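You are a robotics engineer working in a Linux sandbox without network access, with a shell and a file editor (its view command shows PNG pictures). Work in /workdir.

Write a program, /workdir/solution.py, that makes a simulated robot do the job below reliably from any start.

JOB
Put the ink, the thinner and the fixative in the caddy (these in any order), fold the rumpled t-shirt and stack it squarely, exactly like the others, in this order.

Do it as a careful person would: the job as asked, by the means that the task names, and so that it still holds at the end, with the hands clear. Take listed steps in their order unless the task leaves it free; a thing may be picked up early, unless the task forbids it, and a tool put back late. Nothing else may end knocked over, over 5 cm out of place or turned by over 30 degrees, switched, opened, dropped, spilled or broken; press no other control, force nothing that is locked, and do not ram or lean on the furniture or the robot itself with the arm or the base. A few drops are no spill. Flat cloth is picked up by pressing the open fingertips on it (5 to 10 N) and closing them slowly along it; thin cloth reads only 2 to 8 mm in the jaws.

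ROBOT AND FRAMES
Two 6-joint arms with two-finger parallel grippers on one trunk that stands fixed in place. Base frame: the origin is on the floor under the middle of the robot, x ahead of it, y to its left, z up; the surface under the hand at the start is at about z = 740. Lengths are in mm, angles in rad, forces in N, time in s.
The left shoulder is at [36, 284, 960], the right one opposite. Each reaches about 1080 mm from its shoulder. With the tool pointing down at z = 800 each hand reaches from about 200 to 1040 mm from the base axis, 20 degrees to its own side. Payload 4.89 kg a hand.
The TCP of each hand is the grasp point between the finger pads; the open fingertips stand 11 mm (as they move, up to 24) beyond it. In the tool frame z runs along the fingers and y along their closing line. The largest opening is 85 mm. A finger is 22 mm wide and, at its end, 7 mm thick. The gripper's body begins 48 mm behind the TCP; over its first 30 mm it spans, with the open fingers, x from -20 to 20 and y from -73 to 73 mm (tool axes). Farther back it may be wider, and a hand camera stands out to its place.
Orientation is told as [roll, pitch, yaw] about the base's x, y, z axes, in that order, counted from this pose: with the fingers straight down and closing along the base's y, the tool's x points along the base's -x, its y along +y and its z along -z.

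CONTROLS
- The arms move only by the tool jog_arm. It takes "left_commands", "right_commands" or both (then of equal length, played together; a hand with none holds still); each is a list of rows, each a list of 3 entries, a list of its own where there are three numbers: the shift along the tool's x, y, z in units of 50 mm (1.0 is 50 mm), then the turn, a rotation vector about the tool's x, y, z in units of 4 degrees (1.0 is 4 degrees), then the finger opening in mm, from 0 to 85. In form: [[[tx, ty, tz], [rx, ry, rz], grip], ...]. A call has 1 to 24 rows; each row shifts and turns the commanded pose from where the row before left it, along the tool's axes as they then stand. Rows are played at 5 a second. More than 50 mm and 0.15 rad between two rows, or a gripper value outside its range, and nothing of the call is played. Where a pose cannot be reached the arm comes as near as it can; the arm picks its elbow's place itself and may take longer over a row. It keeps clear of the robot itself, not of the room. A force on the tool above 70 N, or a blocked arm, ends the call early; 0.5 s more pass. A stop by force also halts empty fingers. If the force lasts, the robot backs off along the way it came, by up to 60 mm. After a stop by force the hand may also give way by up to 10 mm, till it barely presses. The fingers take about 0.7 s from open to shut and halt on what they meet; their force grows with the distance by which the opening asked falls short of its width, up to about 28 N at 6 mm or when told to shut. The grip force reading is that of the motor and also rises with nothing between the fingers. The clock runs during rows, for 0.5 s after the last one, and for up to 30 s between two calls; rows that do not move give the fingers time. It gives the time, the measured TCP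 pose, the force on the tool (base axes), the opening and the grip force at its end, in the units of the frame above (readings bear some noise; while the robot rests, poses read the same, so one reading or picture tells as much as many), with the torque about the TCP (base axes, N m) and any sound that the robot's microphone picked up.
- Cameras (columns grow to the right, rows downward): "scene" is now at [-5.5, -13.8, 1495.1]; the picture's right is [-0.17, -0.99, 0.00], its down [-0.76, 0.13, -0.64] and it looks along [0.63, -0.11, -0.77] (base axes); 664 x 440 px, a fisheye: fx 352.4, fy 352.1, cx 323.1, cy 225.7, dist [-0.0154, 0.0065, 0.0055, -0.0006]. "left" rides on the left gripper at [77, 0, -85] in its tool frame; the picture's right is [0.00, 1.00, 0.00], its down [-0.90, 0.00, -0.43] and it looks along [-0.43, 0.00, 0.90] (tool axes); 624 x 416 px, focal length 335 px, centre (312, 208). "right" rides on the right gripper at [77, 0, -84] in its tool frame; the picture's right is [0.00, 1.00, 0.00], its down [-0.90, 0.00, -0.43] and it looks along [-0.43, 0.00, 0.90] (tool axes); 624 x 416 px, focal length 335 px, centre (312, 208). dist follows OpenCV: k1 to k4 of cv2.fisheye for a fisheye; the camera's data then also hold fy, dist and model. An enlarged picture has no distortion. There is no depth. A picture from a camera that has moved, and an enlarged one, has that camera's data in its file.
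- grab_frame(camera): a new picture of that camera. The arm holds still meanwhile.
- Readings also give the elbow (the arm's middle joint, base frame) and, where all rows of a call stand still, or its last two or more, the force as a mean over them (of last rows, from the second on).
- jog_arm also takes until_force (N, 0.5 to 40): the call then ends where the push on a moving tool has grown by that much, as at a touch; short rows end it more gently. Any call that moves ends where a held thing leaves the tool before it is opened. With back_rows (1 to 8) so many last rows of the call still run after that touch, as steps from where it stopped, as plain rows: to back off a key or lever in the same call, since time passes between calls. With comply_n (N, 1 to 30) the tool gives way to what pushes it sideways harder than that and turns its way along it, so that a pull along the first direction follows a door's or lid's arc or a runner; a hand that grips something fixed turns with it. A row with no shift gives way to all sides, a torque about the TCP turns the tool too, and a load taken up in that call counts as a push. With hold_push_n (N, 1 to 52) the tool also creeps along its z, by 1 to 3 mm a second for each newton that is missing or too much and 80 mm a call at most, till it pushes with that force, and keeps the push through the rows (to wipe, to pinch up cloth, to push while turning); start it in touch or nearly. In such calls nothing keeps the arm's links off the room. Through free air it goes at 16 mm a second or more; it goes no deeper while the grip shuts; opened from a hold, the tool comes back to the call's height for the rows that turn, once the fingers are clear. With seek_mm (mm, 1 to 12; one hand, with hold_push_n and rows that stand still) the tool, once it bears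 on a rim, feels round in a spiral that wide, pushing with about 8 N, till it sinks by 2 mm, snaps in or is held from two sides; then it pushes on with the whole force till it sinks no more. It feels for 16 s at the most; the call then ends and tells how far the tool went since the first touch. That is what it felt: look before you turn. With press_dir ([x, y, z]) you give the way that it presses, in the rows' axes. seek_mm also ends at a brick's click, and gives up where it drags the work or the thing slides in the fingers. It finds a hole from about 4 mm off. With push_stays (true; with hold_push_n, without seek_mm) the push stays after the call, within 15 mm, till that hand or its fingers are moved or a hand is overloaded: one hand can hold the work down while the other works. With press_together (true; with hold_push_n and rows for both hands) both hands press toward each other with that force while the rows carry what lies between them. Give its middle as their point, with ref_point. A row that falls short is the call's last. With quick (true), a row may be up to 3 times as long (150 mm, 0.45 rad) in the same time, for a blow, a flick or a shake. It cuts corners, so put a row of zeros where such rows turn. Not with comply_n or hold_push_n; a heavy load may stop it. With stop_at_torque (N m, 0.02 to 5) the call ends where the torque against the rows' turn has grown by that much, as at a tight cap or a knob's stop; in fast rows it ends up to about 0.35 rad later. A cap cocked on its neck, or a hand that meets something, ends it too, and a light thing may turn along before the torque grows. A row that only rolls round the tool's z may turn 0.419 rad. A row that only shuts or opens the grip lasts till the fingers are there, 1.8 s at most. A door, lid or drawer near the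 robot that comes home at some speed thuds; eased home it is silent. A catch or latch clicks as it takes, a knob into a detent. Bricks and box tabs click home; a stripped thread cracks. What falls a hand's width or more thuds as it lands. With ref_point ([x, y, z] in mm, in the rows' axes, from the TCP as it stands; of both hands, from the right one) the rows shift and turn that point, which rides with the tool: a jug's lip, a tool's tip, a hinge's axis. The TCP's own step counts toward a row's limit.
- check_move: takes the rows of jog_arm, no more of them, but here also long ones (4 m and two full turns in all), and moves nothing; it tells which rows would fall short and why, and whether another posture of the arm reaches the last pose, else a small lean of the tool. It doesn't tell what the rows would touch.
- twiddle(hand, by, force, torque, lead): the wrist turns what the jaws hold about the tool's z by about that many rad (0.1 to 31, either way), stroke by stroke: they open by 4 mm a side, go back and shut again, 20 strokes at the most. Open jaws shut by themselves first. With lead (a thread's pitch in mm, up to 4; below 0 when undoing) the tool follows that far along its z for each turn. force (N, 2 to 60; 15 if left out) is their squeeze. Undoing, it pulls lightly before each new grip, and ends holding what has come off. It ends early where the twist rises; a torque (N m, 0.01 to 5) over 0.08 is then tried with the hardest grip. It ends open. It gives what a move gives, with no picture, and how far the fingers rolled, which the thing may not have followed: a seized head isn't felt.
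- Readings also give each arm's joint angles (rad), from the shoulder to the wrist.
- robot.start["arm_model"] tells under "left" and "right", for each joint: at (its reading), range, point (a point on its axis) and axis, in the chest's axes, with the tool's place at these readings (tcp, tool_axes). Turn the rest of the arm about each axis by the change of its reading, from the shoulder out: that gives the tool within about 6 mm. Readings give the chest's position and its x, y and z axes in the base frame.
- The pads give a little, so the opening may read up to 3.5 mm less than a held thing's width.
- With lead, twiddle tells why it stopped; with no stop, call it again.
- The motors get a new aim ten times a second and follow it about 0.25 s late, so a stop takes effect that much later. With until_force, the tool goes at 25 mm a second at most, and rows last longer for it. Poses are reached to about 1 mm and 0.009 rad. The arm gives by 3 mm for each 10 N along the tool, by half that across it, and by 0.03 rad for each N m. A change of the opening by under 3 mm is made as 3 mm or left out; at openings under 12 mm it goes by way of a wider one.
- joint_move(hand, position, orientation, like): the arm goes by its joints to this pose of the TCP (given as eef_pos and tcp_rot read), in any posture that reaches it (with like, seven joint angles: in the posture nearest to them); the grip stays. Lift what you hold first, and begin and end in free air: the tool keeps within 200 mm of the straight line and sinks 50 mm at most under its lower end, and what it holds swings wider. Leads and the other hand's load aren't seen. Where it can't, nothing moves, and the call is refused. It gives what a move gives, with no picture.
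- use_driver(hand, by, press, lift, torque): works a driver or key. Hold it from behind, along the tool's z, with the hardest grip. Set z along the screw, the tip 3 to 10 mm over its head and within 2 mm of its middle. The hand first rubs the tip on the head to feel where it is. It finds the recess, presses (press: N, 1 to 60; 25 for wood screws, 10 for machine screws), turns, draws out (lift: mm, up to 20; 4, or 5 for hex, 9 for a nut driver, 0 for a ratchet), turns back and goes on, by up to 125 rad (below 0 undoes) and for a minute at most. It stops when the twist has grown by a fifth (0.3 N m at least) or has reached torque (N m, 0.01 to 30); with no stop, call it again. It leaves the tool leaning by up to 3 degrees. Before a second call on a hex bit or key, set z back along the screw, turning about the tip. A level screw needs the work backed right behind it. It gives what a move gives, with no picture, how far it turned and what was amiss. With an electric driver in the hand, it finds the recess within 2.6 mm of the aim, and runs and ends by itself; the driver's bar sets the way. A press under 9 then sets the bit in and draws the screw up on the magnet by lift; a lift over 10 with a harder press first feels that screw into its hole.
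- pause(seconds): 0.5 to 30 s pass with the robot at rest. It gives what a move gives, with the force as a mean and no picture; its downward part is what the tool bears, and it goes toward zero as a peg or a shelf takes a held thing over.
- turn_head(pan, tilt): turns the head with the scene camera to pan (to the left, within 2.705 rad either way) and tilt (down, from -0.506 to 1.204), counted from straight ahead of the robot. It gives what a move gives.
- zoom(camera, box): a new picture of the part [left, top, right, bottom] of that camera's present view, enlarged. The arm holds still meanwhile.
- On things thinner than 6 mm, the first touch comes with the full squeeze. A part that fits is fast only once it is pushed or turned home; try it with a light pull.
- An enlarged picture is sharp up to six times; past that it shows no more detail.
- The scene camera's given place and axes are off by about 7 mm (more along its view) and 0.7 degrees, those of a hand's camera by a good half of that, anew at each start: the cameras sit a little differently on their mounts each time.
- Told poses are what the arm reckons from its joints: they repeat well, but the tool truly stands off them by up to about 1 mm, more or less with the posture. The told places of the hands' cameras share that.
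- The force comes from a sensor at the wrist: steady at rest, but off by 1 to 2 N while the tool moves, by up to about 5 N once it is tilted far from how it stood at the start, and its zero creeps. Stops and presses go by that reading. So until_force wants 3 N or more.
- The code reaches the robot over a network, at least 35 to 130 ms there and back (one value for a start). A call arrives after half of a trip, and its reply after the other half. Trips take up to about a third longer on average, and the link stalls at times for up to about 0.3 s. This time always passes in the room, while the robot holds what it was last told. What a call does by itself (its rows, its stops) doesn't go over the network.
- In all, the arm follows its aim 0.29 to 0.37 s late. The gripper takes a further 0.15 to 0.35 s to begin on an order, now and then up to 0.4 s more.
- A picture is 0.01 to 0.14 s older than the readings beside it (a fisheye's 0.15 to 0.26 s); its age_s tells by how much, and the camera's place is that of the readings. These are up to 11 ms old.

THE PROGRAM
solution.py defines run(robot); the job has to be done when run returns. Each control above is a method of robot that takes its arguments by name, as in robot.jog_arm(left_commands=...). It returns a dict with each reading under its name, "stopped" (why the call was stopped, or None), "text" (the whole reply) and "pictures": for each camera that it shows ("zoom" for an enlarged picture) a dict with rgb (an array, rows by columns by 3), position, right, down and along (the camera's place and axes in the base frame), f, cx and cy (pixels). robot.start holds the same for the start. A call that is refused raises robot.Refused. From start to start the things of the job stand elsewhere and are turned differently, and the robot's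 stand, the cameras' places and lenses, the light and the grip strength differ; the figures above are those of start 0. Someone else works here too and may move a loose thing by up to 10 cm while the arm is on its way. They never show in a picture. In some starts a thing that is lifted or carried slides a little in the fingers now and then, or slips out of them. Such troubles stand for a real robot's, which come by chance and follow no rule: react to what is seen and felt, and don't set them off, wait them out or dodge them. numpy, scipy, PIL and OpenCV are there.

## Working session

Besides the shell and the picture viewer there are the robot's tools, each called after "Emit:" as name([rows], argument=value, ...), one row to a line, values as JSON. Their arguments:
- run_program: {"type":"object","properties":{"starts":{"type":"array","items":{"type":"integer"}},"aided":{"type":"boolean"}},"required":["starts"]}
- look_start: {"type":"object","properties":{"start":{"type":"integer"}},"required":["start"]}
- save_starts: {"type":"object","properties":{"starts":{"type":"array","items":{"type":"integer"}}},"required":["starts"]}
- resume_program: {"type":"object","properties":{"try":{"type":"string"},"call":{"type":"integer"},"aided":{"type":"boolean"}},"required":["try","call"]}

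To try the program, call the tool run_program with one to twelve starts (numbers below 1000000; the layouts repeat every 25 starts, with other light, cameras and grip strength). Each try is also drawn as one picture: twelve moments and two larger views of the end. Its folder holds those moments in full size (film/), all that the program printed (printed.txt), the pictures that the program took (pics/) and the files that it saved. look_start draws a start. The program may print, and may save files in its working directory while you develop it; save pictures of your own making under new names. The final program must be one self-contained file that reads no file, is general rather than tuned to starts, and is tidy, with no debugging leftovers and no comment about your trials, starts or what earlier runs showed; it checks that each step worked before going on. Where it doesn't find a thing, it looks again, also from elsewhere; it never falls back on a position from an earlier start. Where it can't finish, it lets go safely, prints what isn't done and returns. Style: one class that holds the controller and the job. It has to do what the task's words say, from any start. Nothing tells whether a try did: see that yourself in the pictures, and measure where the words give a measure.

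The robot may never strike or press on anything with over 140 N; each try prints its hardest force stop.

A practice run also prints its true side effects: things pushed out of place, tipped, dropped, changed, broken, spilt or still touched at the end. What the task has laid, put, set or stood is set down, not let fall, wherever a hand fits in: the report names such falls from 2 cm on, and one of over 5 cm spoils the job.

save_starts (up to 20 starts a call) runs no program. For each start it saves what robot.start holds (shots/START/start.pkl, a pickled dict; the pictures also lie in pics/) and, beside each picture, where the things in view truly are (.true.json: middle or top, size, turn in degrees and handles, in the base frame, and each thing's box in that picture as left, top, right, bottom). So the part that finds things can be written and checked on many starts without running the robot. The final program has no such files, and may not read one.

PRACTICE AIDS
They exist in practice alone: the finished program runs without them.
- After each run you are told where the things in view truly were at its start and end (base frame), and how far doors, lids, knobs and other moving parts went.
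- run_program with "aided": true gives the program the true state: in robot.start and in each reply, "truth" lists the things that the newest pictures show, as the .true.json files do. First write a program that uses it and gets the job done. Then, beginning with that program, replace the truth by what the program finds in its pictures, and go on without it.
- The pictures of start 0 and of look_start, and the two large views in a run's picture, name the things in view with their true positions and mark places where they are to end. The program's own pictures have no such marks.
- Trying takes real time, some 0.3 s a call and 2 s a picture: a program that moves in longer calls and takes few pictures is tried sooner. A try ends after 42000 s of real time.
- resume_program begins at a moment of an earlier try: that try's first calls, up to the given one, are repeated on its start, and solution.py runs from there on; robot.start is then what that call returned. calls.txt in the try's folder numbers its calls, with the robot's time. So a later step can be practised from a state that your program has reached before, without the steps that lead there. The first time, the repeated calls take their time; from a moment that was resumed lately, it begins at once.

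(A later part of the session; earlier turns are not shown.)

```bash
cd /workdir; cat src/2_vision.py; ls view | tail -40
```

```text
    # ---------------------------------------------------------------- seeing

    @staticmethod
    def project(picture, points):
        """Columns and rows at which points show in a picture, and their depth."""
        rays = np.asarray(points, np.float32) - np.float32(picture["position"])
        x, y, depth = (rays @ np.float32(picture[axis]) for axis in ("right", "down", "along"))
        if picture.get("model") == "fisheye":
            off_axis = np.maximum(np.hypot(x, y), 1e-3)
            angle = np.arctan2(off_axis, depth)
            scale = angle * np.polyval([*picture["dist"][::-1], 1], angle ** 2) / off_axis
        else:
            scale = 1 / np.maximum(depth, 1)
        columns = picture["cx"] + picture["f"] * x * scale
        rows = picture["cy"] + picture.get("fy", picture["f"]) * y * scale
        return np.float32(columns), np.float32(rows), depth

    def picture(self, camera):
        """A new picture, white-balanced, with a mask of where no arm or held thing is in the way."""
        picture = dict(self.robot.grab_frame(camera=camera)["pictures"][camera])
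        free = np.ones(picture["rgb"].shape[:2], np.uint8)
        if camera in SIDE:
            free[185 if self.opening[camera] == 0 else 232:] = 0
        for hand in SIDE.keys() - {camera}:
            balls = self.body(hand, self.where(hand))[30:]
            for column, row, depth, radius in zip(*self.project(picture, balls[:, :3]), balls[:, 3]):
                if depth > 100:
                    cv2.circle(free, (int(column), int(row)), int(picture["f"] * (radius + 12) / depth), 0, -1)
        rgb = np.float32(picture["rgb"])
        samples = rgb[free > 0][::5] + 1
        picture["rgb"] = rgb / np.median(samples / samples.mean(1, keepdims=True), axis=0)
        picture["free"] = free
        return picture

    def top_view(self, pictures, z, without=()):
        """The plane at height z on GRID: in each cell the darkest sight of it, which sheds glare and parallax."""
        view, seen = np.zeros(GRID.shape[:2] + (3,), np.float32), np.zeros(GRID.shape[:2], bool)
        for picture in pictures:
            free = picture["free"].copy()
            for frame, (half_length, half_width), top in (self.boxes[name] for name in without):
                corners = [[*place(frame, a * (half_length + 8), b * (half_width + 8)), height]
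                           for a in (-1, 1) for b in (-1, 1) for height in (TABLE, top)]
                columns, rows, depth = self.project(picture, corners)
                if depth.min() > 20:
                    cv2.fillConvexPoly(free, cv2.convexHull(np.int32(np.stack([columns, rows], 1))), 0)
            columns, rows, _ = self.project(picture, np.dstack([GRID, np.full(seen.shape, z)]))
            rgb = cv2.remap(picture["rgb"], columns, rows, cv2.INTER_LINEAR, borderMode=cv2.BORDER_REPLICATE)
            shown = cv2.remap(free, columns, rows, cv2.INTER_NEAREST) > 0
            taken = shown & (~seen | (rgb.max(2) < view.max(2)))
            view[taken] = rgb[taken]
            seen |= shown
        return view, seen

    def overview(self, pan=-0.05):
        """A picture from the head, with the arms drawn back."""
        self.travel({})
        self.state = self.robot.turn_head(pan=pan, tilt=0.9)
        return [self.picture("scene")]

    def survey(self, centre, height, offsets, hand=None):
        """Pictures from a hand's camera at a height over the table, at offsets across the arm's direction."""
        hand = hand or min(SIDE, key=lambda hand: length(centre - BASE[hand]))
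        outward = unit(centre - BASE[hand])
        across = -SIDE[hand] * left_of(outward)
        centre = BASE[hand] + outward * np.clip(length(centre - BASE[hand]), 330, 940)
        opening = 60 if self.opening[hand] else 0
        pictures = []
        for offset in offsets:
            pose = self.pose(centre + across * (offset + 77), TABLE + height - 109, bearing(across), opening)
            pose[:2] -= max(50 - self.wall_room(self.body(hand, self.fit(hand, pose))), 0) * self.table[1]
            self.travel({hand: pose})
            pictures.append(self.picture(hand))
        return pictures

    @staticmethod
    def coloured(view, hues, saturation=0.55):
        hue, purity, value = cv2.split(cv2.cvtColor(cv2.GaussianBlur(view, (0, 0), 0.7), cv2.COLOR_RGB2HSV))
        return ((hue - hues[0]) % 360 <= hues[1] - hues[0]) & (purity > saturation) & (purity * value > 18)

    @staticmethod
    def patches(mask, least_area, join=0):
        """The mask's connected parts, largest first; parts closer than join count as one."""
        size = int(join / CELL) + 1
        labels, count = ndimage.label(cv2.dilate(np.uint8(mask), np.ones((size, size))))
        areas = np.bincount(labels[mask], minlength=count + 1) * CELL ** 2
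        return [mask & (labels == label) for label in np.argsort(-areas) if areas[label] >= least_area]

    @staticmethod
    def rectangle(points):
        """Centre and long axis, and half sizes, of the smallest rectangle around the points."""
        centre, sizes, angle = cv2.minAreaRect(np.float32(points))
        return (np.array(centre), way(angle + 90 * (sizes[1] > sizes[0]))), np.sort(sizes)[::-1] / 2

    @staticmethod
    def morph(mask, operation, size):
        disc = cv2.getStructuringElement(cv2.MORPH_ELLIPSE, (int(size / CELL) | 1,) * 2)
        return cv2.morphologyEx(np.uint8(mask), operation, disc) > 0

    def white(self, view, seen):
        """Where white cloth shows in one picture: what is parted from the smooth table by an edge, and is lighter."""
        def filled(image, known):
            return image[tuple(ndimage.distance_transform_edt(~known, return_distances=False, return_indices=True))]

        value = np.log(cv2.GaussianBlur(filled(view.max(2), seen), (0, 0), 0.7) + 8)
        soft = cv2.GaussianBlur(value, (0, 0), 0.9)
        smooth = cv2.morphologyEx(soft - cv2.GaussianBlur(soft, (0, 0), 3), cv2.MORPH_GRADIENT, np.ones((5, 5))) < 0.06
        parts = self.patches(self.morph(seen & smooth, cv2.MORPH_OPEN, 10), 3000)
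        if not parts:
            return seen
        contrasts = []
        for part in parts:
            ring = seen & self.morph(part, cv2.MORPH_DILATE, 50) & ~self.morph(part, cv2.MORPH_DILATE, 24)
            contrasts.append(np.percentile((soft - filled(soft, part))[ring], [25, 75]) if ring.any() else (0, 0))
        darker, lighter = np.transpose(contrasts)
        bare = np.any(np.array(parts)[(lighter >= min(0.25, lighter.max())) | (darker > -0.08)], axis=0)
        lift = value - cv2.GaussianBlur(filled(soft, bare), (0, 0), 6)
        seeds = np.int32(bare)
        seeds[~self.morph(bare, cv2.MORPH_DILATE, 18) & (lift > 0.1) & ~self.coloured(view, (0, 360), 0.2)] = 2
        grey = np.uint8(np.clip((value - 3) * 98, 0, 255))
        mask = self.morph(seen & (cv2.watershed(cv2.merge([grey] * 3), seeds) != 1), cv2.MORPH_OPEN, 12)
        return ndimage.binary_fill_holes(self.morph(mask, cv2.MORPH_CLOSE, 16))

    def find_print(self, view, seen):
        """The frame of a shirt's print, a sunset over a sea: its axis points to the collar."""
        sky, sea = (seen & self.coloured(view, hues, 0.3) for hues in (SKY_HUES, SEA_HUES))
        both = np.minimum(*(cv2.blur(np.float32(part), (55, 55)) for part in (sky, sea))) * (55 * CELL) ** 2
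        if both.max() < 1300:
            return None
        centre = GRID[both > 0.9 * both.max()].mean(0)
        near = length(GRID - centre) < 85
        sky, sea = (GRID[self.patches(part & near, 0, join=6)[0]] for part in (sky, sea))
        return (sky.mean(0) + sea.mean(0)) / 2, unit(sky.mean(0) - sea.mean(0))

    def find_pile(self, pictures, z):
        """The pile's frame (its axis points to the collar), its half sizes and the middle of its print."""
        view, seen = self.top_view(pictures, z)
        motif = self.find_print(view, seen)
        if motif is None:
            return None
        value, distance = cv2.GaussianBlur(view.max(2), (0, 0), 0.8), length(GRID - motif[0])
        cloth, around = (np.median(value[seen & (distance > a) & (distance < b)]) for a, b in ((60, 85), (150, 220)))
        white = seen & (distance < 260) & ((value > 0.4 * cloth + 0.6 * around) | (distance < 70))
        white = cv2.morphologyEx(np.uint8(ndimage.binary_fill_holes(white)), cv2.MORPH_OPEN, np.ones((5, 5))) > 0
        points = next((GRID[part] for part in self.patches(white, 20000) if part[distance < 10].any()), None)
        if points is None:
            return None
        axis = self.rectangle(points)[0][1]
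        axis = way(bearing(motif[1]) + wrap(bearing(axis) - bearing(motif[1]), 90))
        low, high = np.percentile(local((motif[0], axis), points), [0.5, 99.5], axis=1)
        return (place((motif[0], axis), *(low + high) / 2), axis), (high - low) / 2, motif[0]

    def collar_offset(self, before, now):
        """How far the collar of a shirt on the pile lies beyond and to the left of the collar under it.

        The prints of both are matched in two pictures from the head. None if the hands hide most of the upper one.
        """
        def tints(view):
            return view / (view.sum(-1, keepdims=True) + 40)

        def misfit(move):
            along, across = local(shifted(pile, *move), points)
            rows, columns = np.float32((place(pile, along[:, None], across[:, None]) - GRID[0, 0]) / CELL).T
            return length(cv2.remap(under, columns[None], rows[None], cv2.INTER_LINEAR) - upper).mean()

        pile = self.pile[0]
        under = tints(self.top_view([before], TABLE + 41)[0])
        view = self.top_view([dict(now, free=np.ones_like(now["free"]))], TABLE + 65)[0]
        shown = self.coloured(view, (215, 425), 0.35) & (view.max(2) > 70) & (self.off_box(self.boxes["pile"], GRID) < 0)
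        points, upper = GRID[shown], tints(view[shown])
        if len(points) * CELL ** 2 < 3600:
            return None
        match = optimize.minimize(misfit, (15, 0, 0), method="Powell")
        along, across, turn = match.x
        return (along - 15, across + 100 * np.sin(np.radians(turn))) if match.fun < 0.06 else None

    @staticmethod
    def profile(image, frame, stations, lanes):
        """An image on GRID, read at stations along a frame (rows) and lanes across it (columns)."""
        points = place(frame, stations[:, None, None], lanes[:, None])
        return ndimage.map_coordinates(image, np.moveaxis((points - GRID[0, 0]) / CELL, -1, 0), order=1)

    def find_table(self, pictures):
        """The table's frame, from the corner beside the pile where two wood-coloured edges meet, toward the wall."""
        view, seen = self.top_view(pictures, TABLE)
        warmth = (view[..., 0] - view[..., 2]) / (view.max(2) + 10) * seen
        (centre, axis), half, _ = self.boxes["pile"]

        def edge(inward, turns, inset, lanes):
            stations = np.arange(-inset - 170, -inset + 15, CELL)
            frames = [(centre, way(bearing(inward) + turn)) for turn in turns]
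            lines = np.array([self.profile(warmth, frame, stations, lanes).mean(1) for frame in frames])
            lines -= ndimage.median_filter(lines, (1, 15))
            turn, station = np.unravel_index(lines.argmax(), lines.shape)
            return frames[turn][1], stations[station]

        back, front = edge(axis, np.arange(-20, 20.1, 0.5), half[0], np.arange(-50, 500, 5.0))
        leftward, right = edge(left_of(back), np.arange(-3, 3.1, 0.25), half[1], np.arange(-600, 100, 5.0))
        self.table = centre + front * back + right * leftward, -left_of(leftward)

    def on_table(self):
        along, across = local(self.table, GRID)
        return (along > 6) & (along < TABLE_DEPTH - 20) & (across > 8) & (across < 1150)

    def find_caddy(self, pictures):
        """The boxes of the caddy and of the row of bottles that it is to hold, or None."""
        view, seen = self.top_view(pictures, TABLE + 30)
        blue = self.morph(seen & self.on_table() & self.coloured(view, CADDY_HUES, 0.38), cv2.MORPH_OPEN, 4)
        for part in self.patches(blue, 1200, join=40):
            frame, half = self.rectangle(GRID[part])
            if 62 < half[0] < 110 and 25 < half[1] < 70:
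                return {"caddy": (frame, np.array([81.0, 39.0]), TABLE + 40),
                        "bottles": (frame, np.array([74.0, 22.0]), TABLE + 80)}
        return None

    def find_bottles(self, pictures, stowed=False):
        """For each bottle outside the caddy, or in it: its frame (toward the cap, if it lies) and its half length."""
        view, seen = self.top_view(pictures, TABLE + 38)
        free = seen & self.on_table() & (self.off_box(self.boxes["pile"], GRID) > -25)
        glaring = (cv2.blur(view.max(2), (3, 3)) > 220) & (self.off_box(self.boxes["caddy"], GRID) > 10)
        found = {}
        for name, hues in BOTTLE_HUES.items():
            tinted = self.coloured(view, hues, 0.36) | glaring & self.coloured(view, (hues[0] - 14, hues[1]), 0.24)
            specks, _ = ndimage.label(free & tinted, np.ones((3, 3)))
            sizes = np.bincount(specks.ravel()) * CELL ** 2
            vivid, shapes = self.coloured(view, hues, 0.5), []
            for part in self.patches((specks > 0) & (sizes[specks] > 40), 100, join=24):
                (centre, axis), half = self.rectangle(GRID[part])
                inside = self.off_box(self.boxes["caddy"], centre) < -4
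                if 7 < half[1] < 26 and half[0] < 50 and vivid[part].sum() > 3 and inside == stowed:
                    shapes.append(((centre, axis if (GRID[part].mean(0) - centre) @ axis > 0 else -axis), half[0]))
            if shapes:
                found[name] = min(shapes, key=lambda shape: length(shape[0][0] - self.boxes["caddy"][0][0]))
        return found

    def find_cloth(self, pictures, z):
        """Takes the largest white thing beside the pile for the shirt; tells whether all of it was in sight."""
        votes, sights = np.zeros((2,) + GRID.shape[:2], int)
        for picture in pictures:
            view, seen = self.top_view([picture], z, without=self.boxes)
            seen &= self.on_table()
            if seen.any():
                window = ndimage.find_objects(np.uint8(seen))[0]
                votes[window] += seen[window] & self.white(view[window], seen[window])
                sights += seen
        parts = self.patches(self.morph(ndimage.binary_fill_holes(2 * votes > sights), cv2.MORPH_OPEN, 8), 5000)
        if not parts:
            self.cloth_centre = None
            return False
        self.take_cloth(parts[0])
        view, seen = self.top_view(pictures, z)
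        inside = self.morph(parts[0], cv2.MORPH_ERODE, 10)
        self.face_up = (inside & self.coloured(view, SEA_HUES, 0.35)).sum() * CELL ** 2 > 600
        return (self.morph(parts[0], cv2.MORPH_DILATE, 10) & ~seen).sum() < 20

    def take_cloth(self, mask):
        contour = max(cv2.findContours(np.uint8(mask), cv2.RETR_EXTERNAL, cv2.CHAIN_APPROX_NONE)[0], key=len)[:, 0]
        self.outline = GRID[contour[:, 1], contour[:, 0]]
        self.cloth = GRID[mask]
        self.cloth_tree = cKDTree(self.cloth)
        self.cloth_centre = self.cloth.mean(0)

    def on_cloth(self, points):
        return self.cloth_tree.query(points, distance_upper_bound=CELL)[0] < CELL

e020.png
e14.png
e18.png
e19.png
f18.png
first.png
h.png
h019.png
h020.png
held.png
m.png
oldh.png
s.png
s1.png
s18e.png
s18h.png
s2.png
s252.png
s253.png
s271.png
s3.png
s4.png
s5.png
s6.png
sd18.png
sheet_a.png
sheet_b.png
sheet_c.png
shut.png
st227.png
st234.png
st238.png
st245.png
sun.png
t1.png
t2.png
t3.png
t4.png
tops.png
tops2.png
```

View /workdir/view/h020.png

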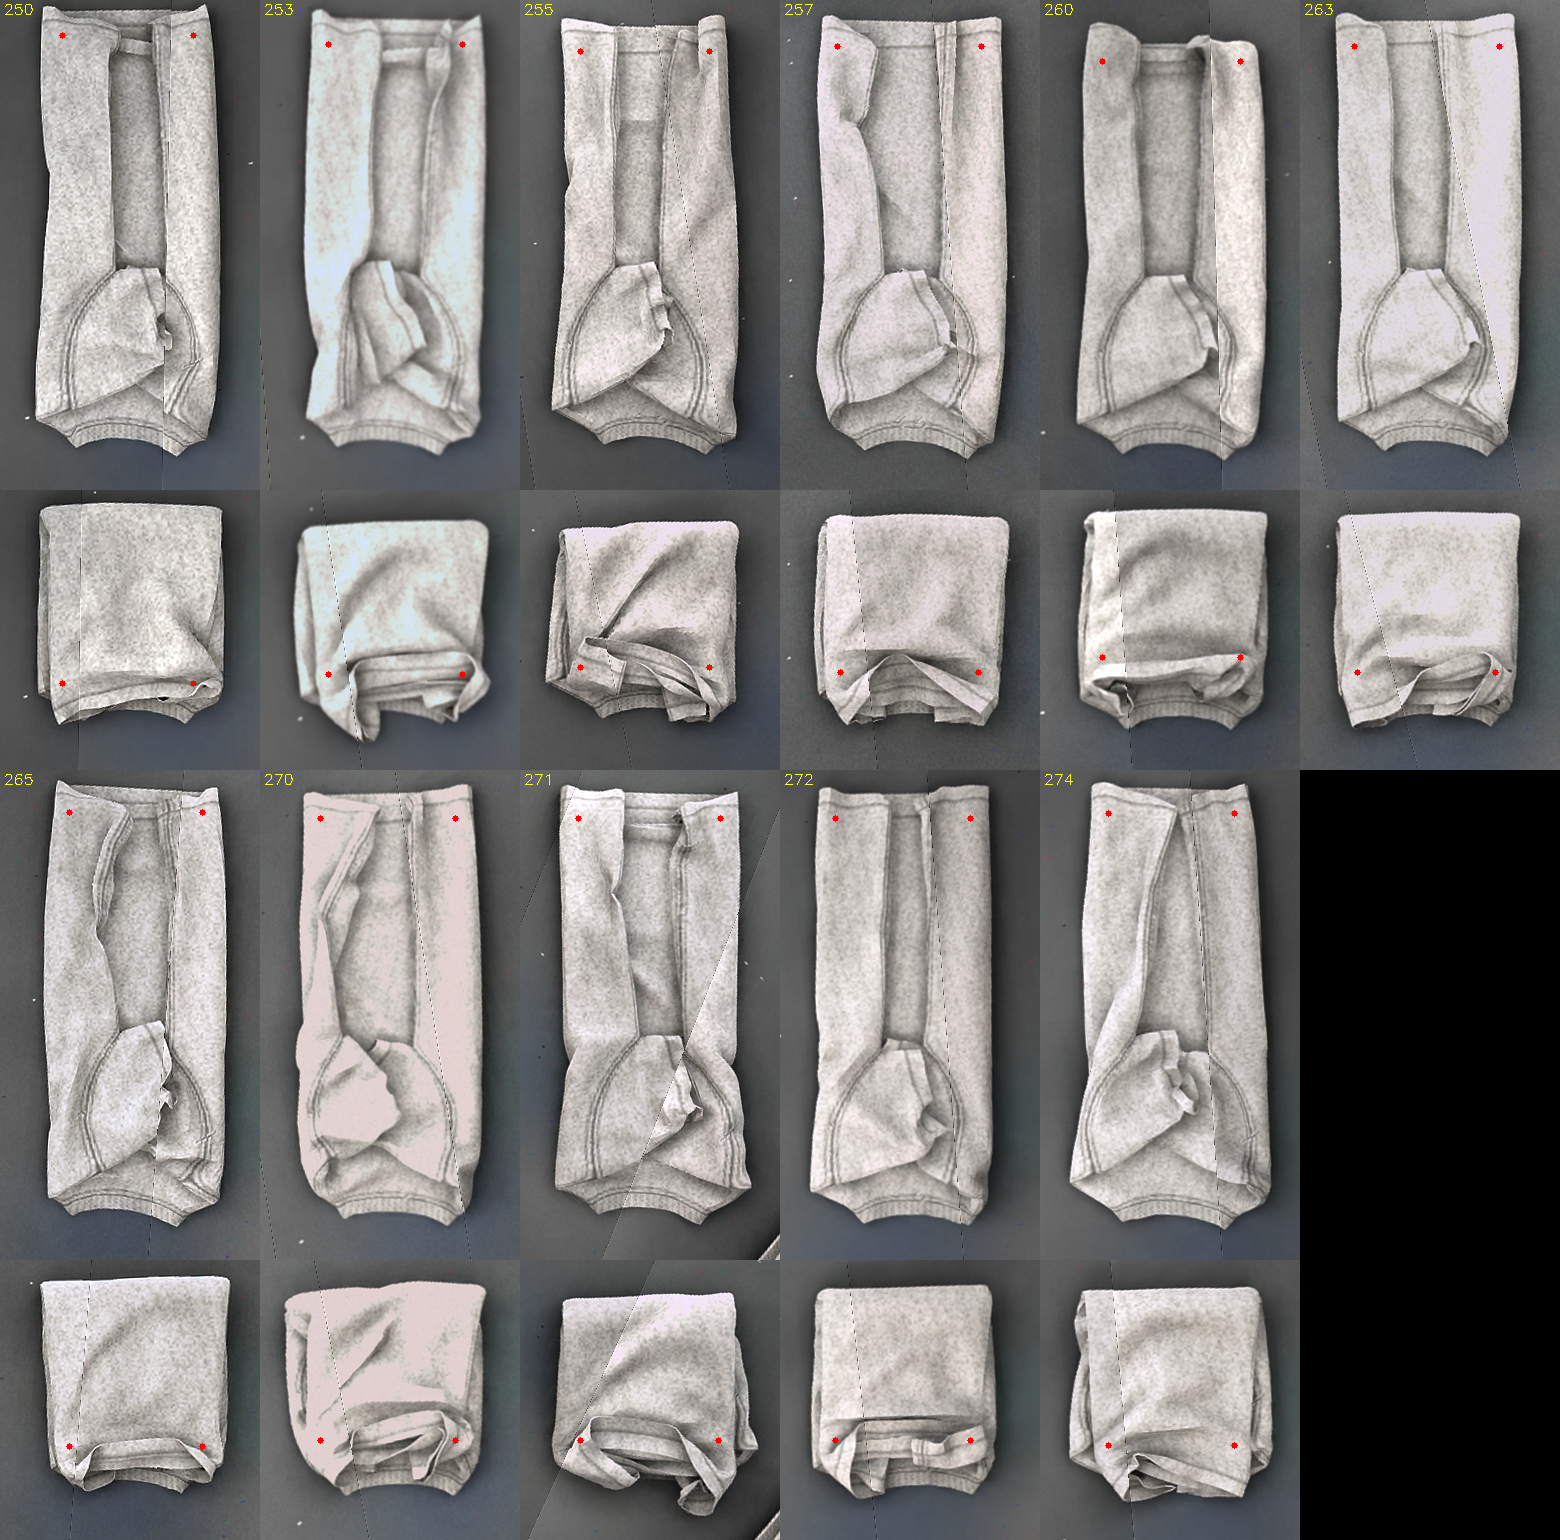

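View /workdir/view/e020.png

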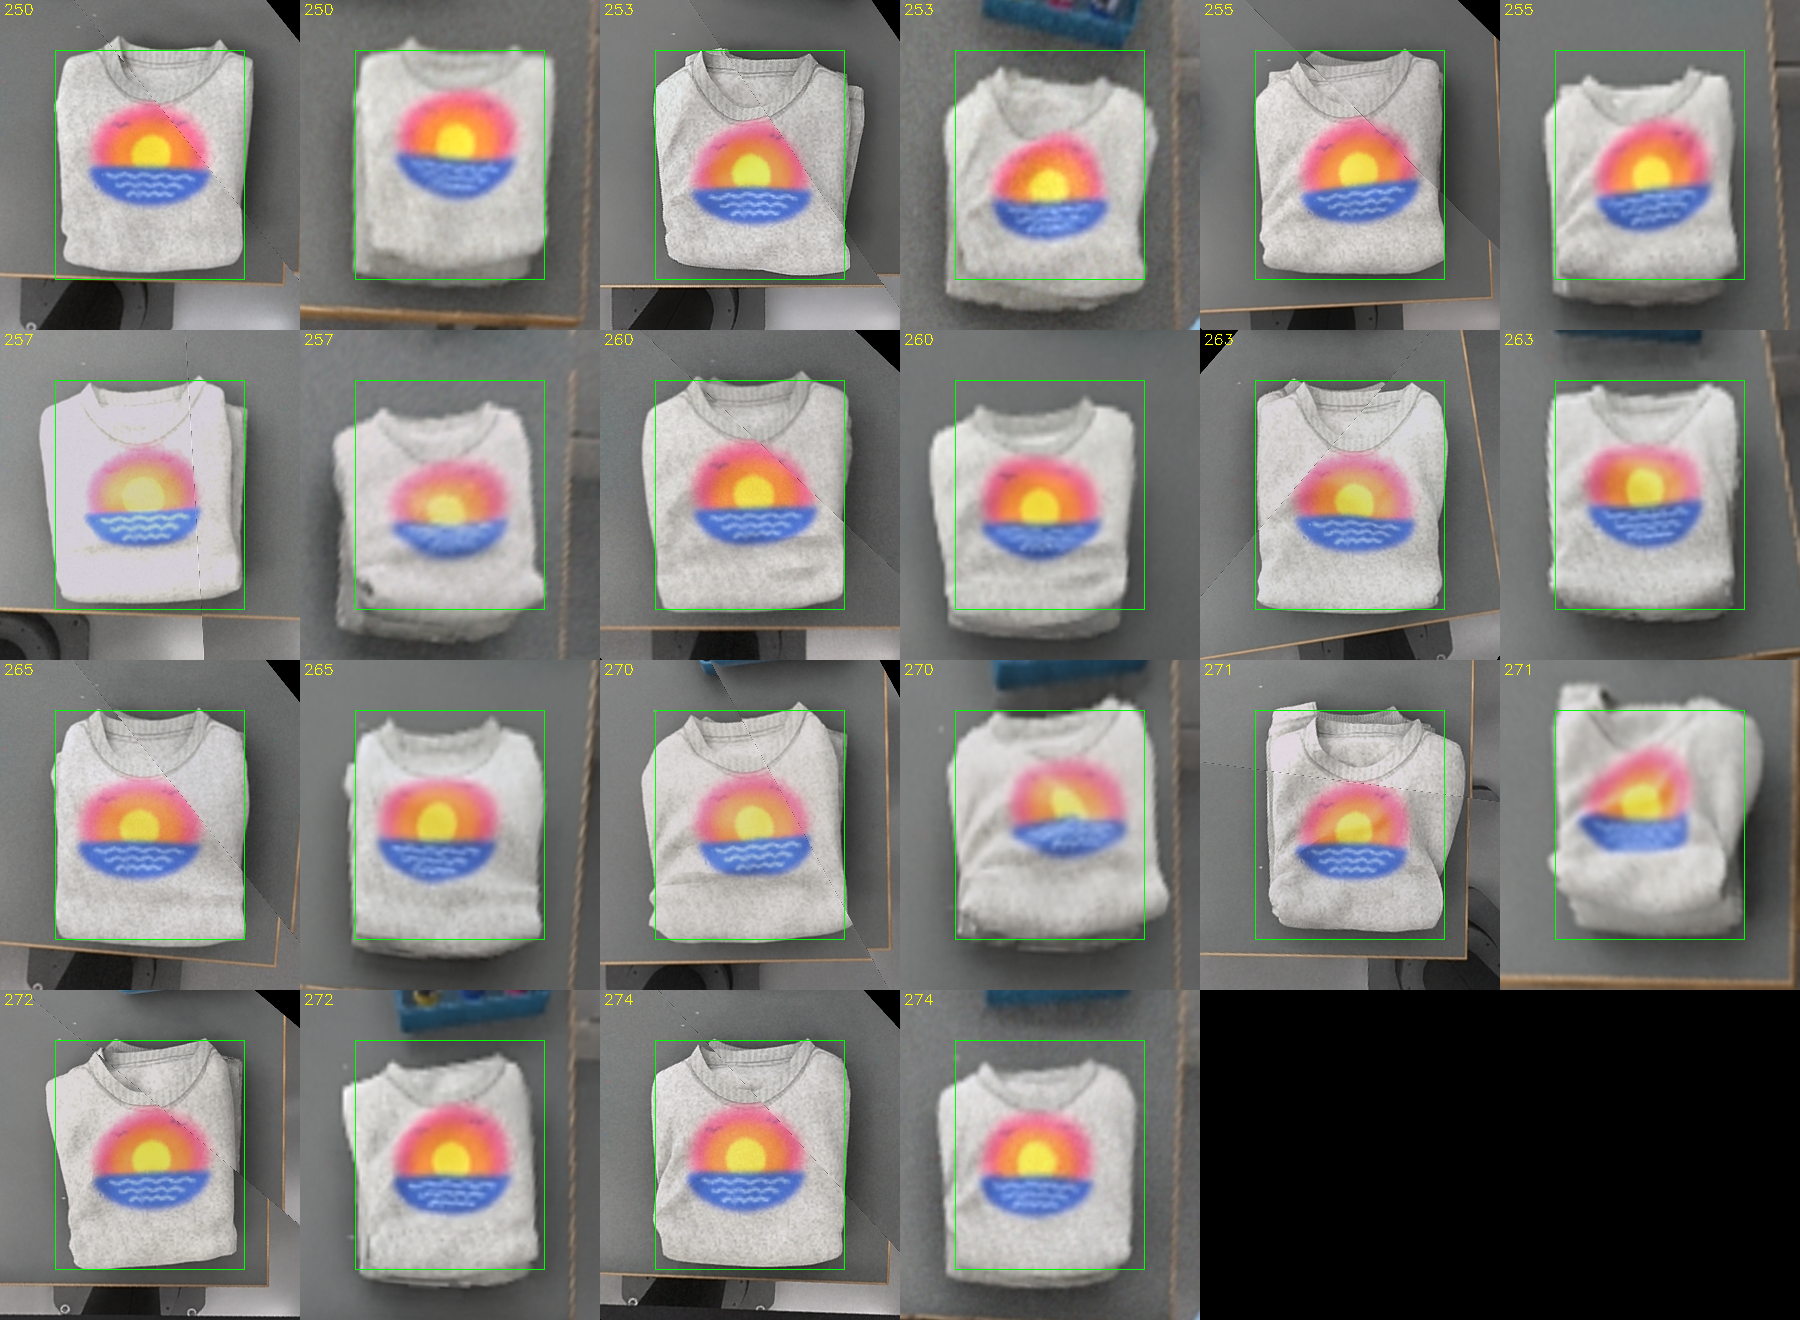

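```bash
cd /workdir; ls runs runs/020* | head -60; cat tools/ends2.py tools/nolog.py
```

```text
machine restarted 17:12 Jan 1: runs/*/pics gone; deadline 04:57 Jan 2
runs:
003_start2
004_start0
005_start0
005_start1
005_start22
005_start6
007_start119
007_start144
007_start169
007_start19
007_start194
007_start219
007_start244
007_start269
007_start294
007_start44
007_start69
007_start94
008_start119
008_start144
008_start169
008_start19
008_start194
008_start219
008_start244
008_start269
008_start294
008_start44
008_start69
008_start94
009_start25
009_start26
009_start27
009_start28
009_start30
009_start31
009_start32
009_start34
009_start38
009_start41
009_start44
009_start47
010_start50
010_start52
010_start55
010_start56
010_start57
010_start59
010_start61
010_start63
010_start66
010_start68
010_start70
010_start73
011_start75
011_start76
011_start78
011_start79
011_start81
"""ends2.py PRE OUT starts: pile before / last hand view / last head view"""
import sys; exec(open('/workdir/tools/nolog.py').read())
pre,out=sys.argv[1:3]; ims=[]
def fine(j,P,fr,z,s=1.0):
    a,b=np.arange(165,-165,-s),np.arange(150,-150,-s)
    Q=place(fr,a[:,None,None],b[None,:,None]); Q=np.dstack([Q,np.full(Q.shape[:2],z)]); im=np.zeros(Q.shape,np.float32); best=np.full(Q.shape[:2],1e9)
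    for p in P:
        c,r,_=j.project(p,Q); ok=cv2.remap(p['free'],c,r,cv2.INTER_NEAREST)>0; ok|=p.get('model')=='fisheye'; d=np.where(ok,length(Q[...,:2]-p['position'][:2]),1e9); t=d<best; im[t]=cv2.remap(np.float32(p['rgb']),c,r,cv2.INTER_CUBIC)[t]; best=np.minimum(best,d)
    im=u8(im*215/np.percentile(im,95)); cv2.rectangle(im,(int((150-94.5)/s),int((165-114.5)/s)),(int((150+94.5)/s),int((165+114.5)/s)),(0,255,0)); return im
for st in sys.argv[3:]:
    run=f'{pre}_start{st}'; j,G,k=setup2(run); fr=j.pile[0]
    W=[i for i,g in enumerate(G) if g['kind']=='wide' and len(g['f'])==2 and length(np.array(json.load(open(g['f'][1][:-4]+'.json'))['position'][:2])-fr[0])<120]; i=W[-1]
    P=[getpic(j,f) for f in G[i]['f']]; j.survey=lambda *a:P; fault=j.stack_fault()
    held=[g for g in G[W[-2]:i] if g['kind']=='scene']; off=[j.collar_offset(getpic(j,held[0]['f'][0]),getpic(j,g['f'][0])) for g in held[1:]]
    print(st,'t',G[i]['t'],'fault %.0f'%fault,'offsets',[o and tuple(np.round(o).astype(int).tolist()) for o in off])
    last=[g for g in G[i:] if g['kind']=='scene']
    for im in (fine(j,P,fr,798),fine(j,[getpic(j,(last or held)[0]['f'][0])],fr,798)): cv2.putText(im,st,(3,14),0,.5,(255,255,0)); ims.append(im)
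sheet(out,ims,6)
"""helpers for runs without log.txt"""
exec(open('/workdir/tools/vt.py').read())
def pics(run):
    F=[f for f in sorted(glob.glob(f'/workdir/runs/{run}/pics/*.png')) if '/000_' not in f]
    C=[l.split() for l in open(f'/workdir/runs/{run}/calls.txt') if 'grab_frame' in l]
    assert len(F)==len(C),(len(F),len(C))
    return [(int(c[0]),float(c[1]),f.split('_')[-1][:-4],f) for c,f in zip(C,F)]
def groups(run):
    G=[]
    for n,t,cam,f in pics(run):
        z=json.load(open(f[:-4]+'.json'))['position'][2]
        kind='scene' if cam=='scene' else 'wide' if z>1175 else 'caddy' if z>1120 else 'bottle'
        if G and kind=='wide'==G[-1]['kind'] and n-G[-1]['n']<=2 and cam==G[-1]['cam'] and t-G[-1]['t']<3.6: G[-1]['f'].append(f); G[-1].update(n=n,t=t)
        else: G.append(dict(n=n,t=t,cam=cam,kind=kind,f=[f]))
    return G
def setup2(run):
    st=int(run.split('start')[1]); j=Job(R(load(st%25))); G=groups(run); p=[getpic(j,G[0]['f'][0])]; pile=j.find_pile(p,TABLE+35)
    j.boxes['pile']=pile[0],pile[1]+8,TABLE+45; j.find_table(p); j.boxes.update(j.find_caddy(p))
    for i,g in enumerate(G):
        if g['kind']=='caddy':
            c=j.find_caddy([getpic(j,g['f'][0])]); c and j.boxes.update(c)
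        if g['kind']=='wide' and len(g['f'])==2:
            P=[getpic(j,f) for f in g['f']]; j.pile=pile=j.find_pile(P,777); j.boxes['pile']=pile[0],pile[1]+8,TABLE+45; j.find_table(P); return j,G,i
```

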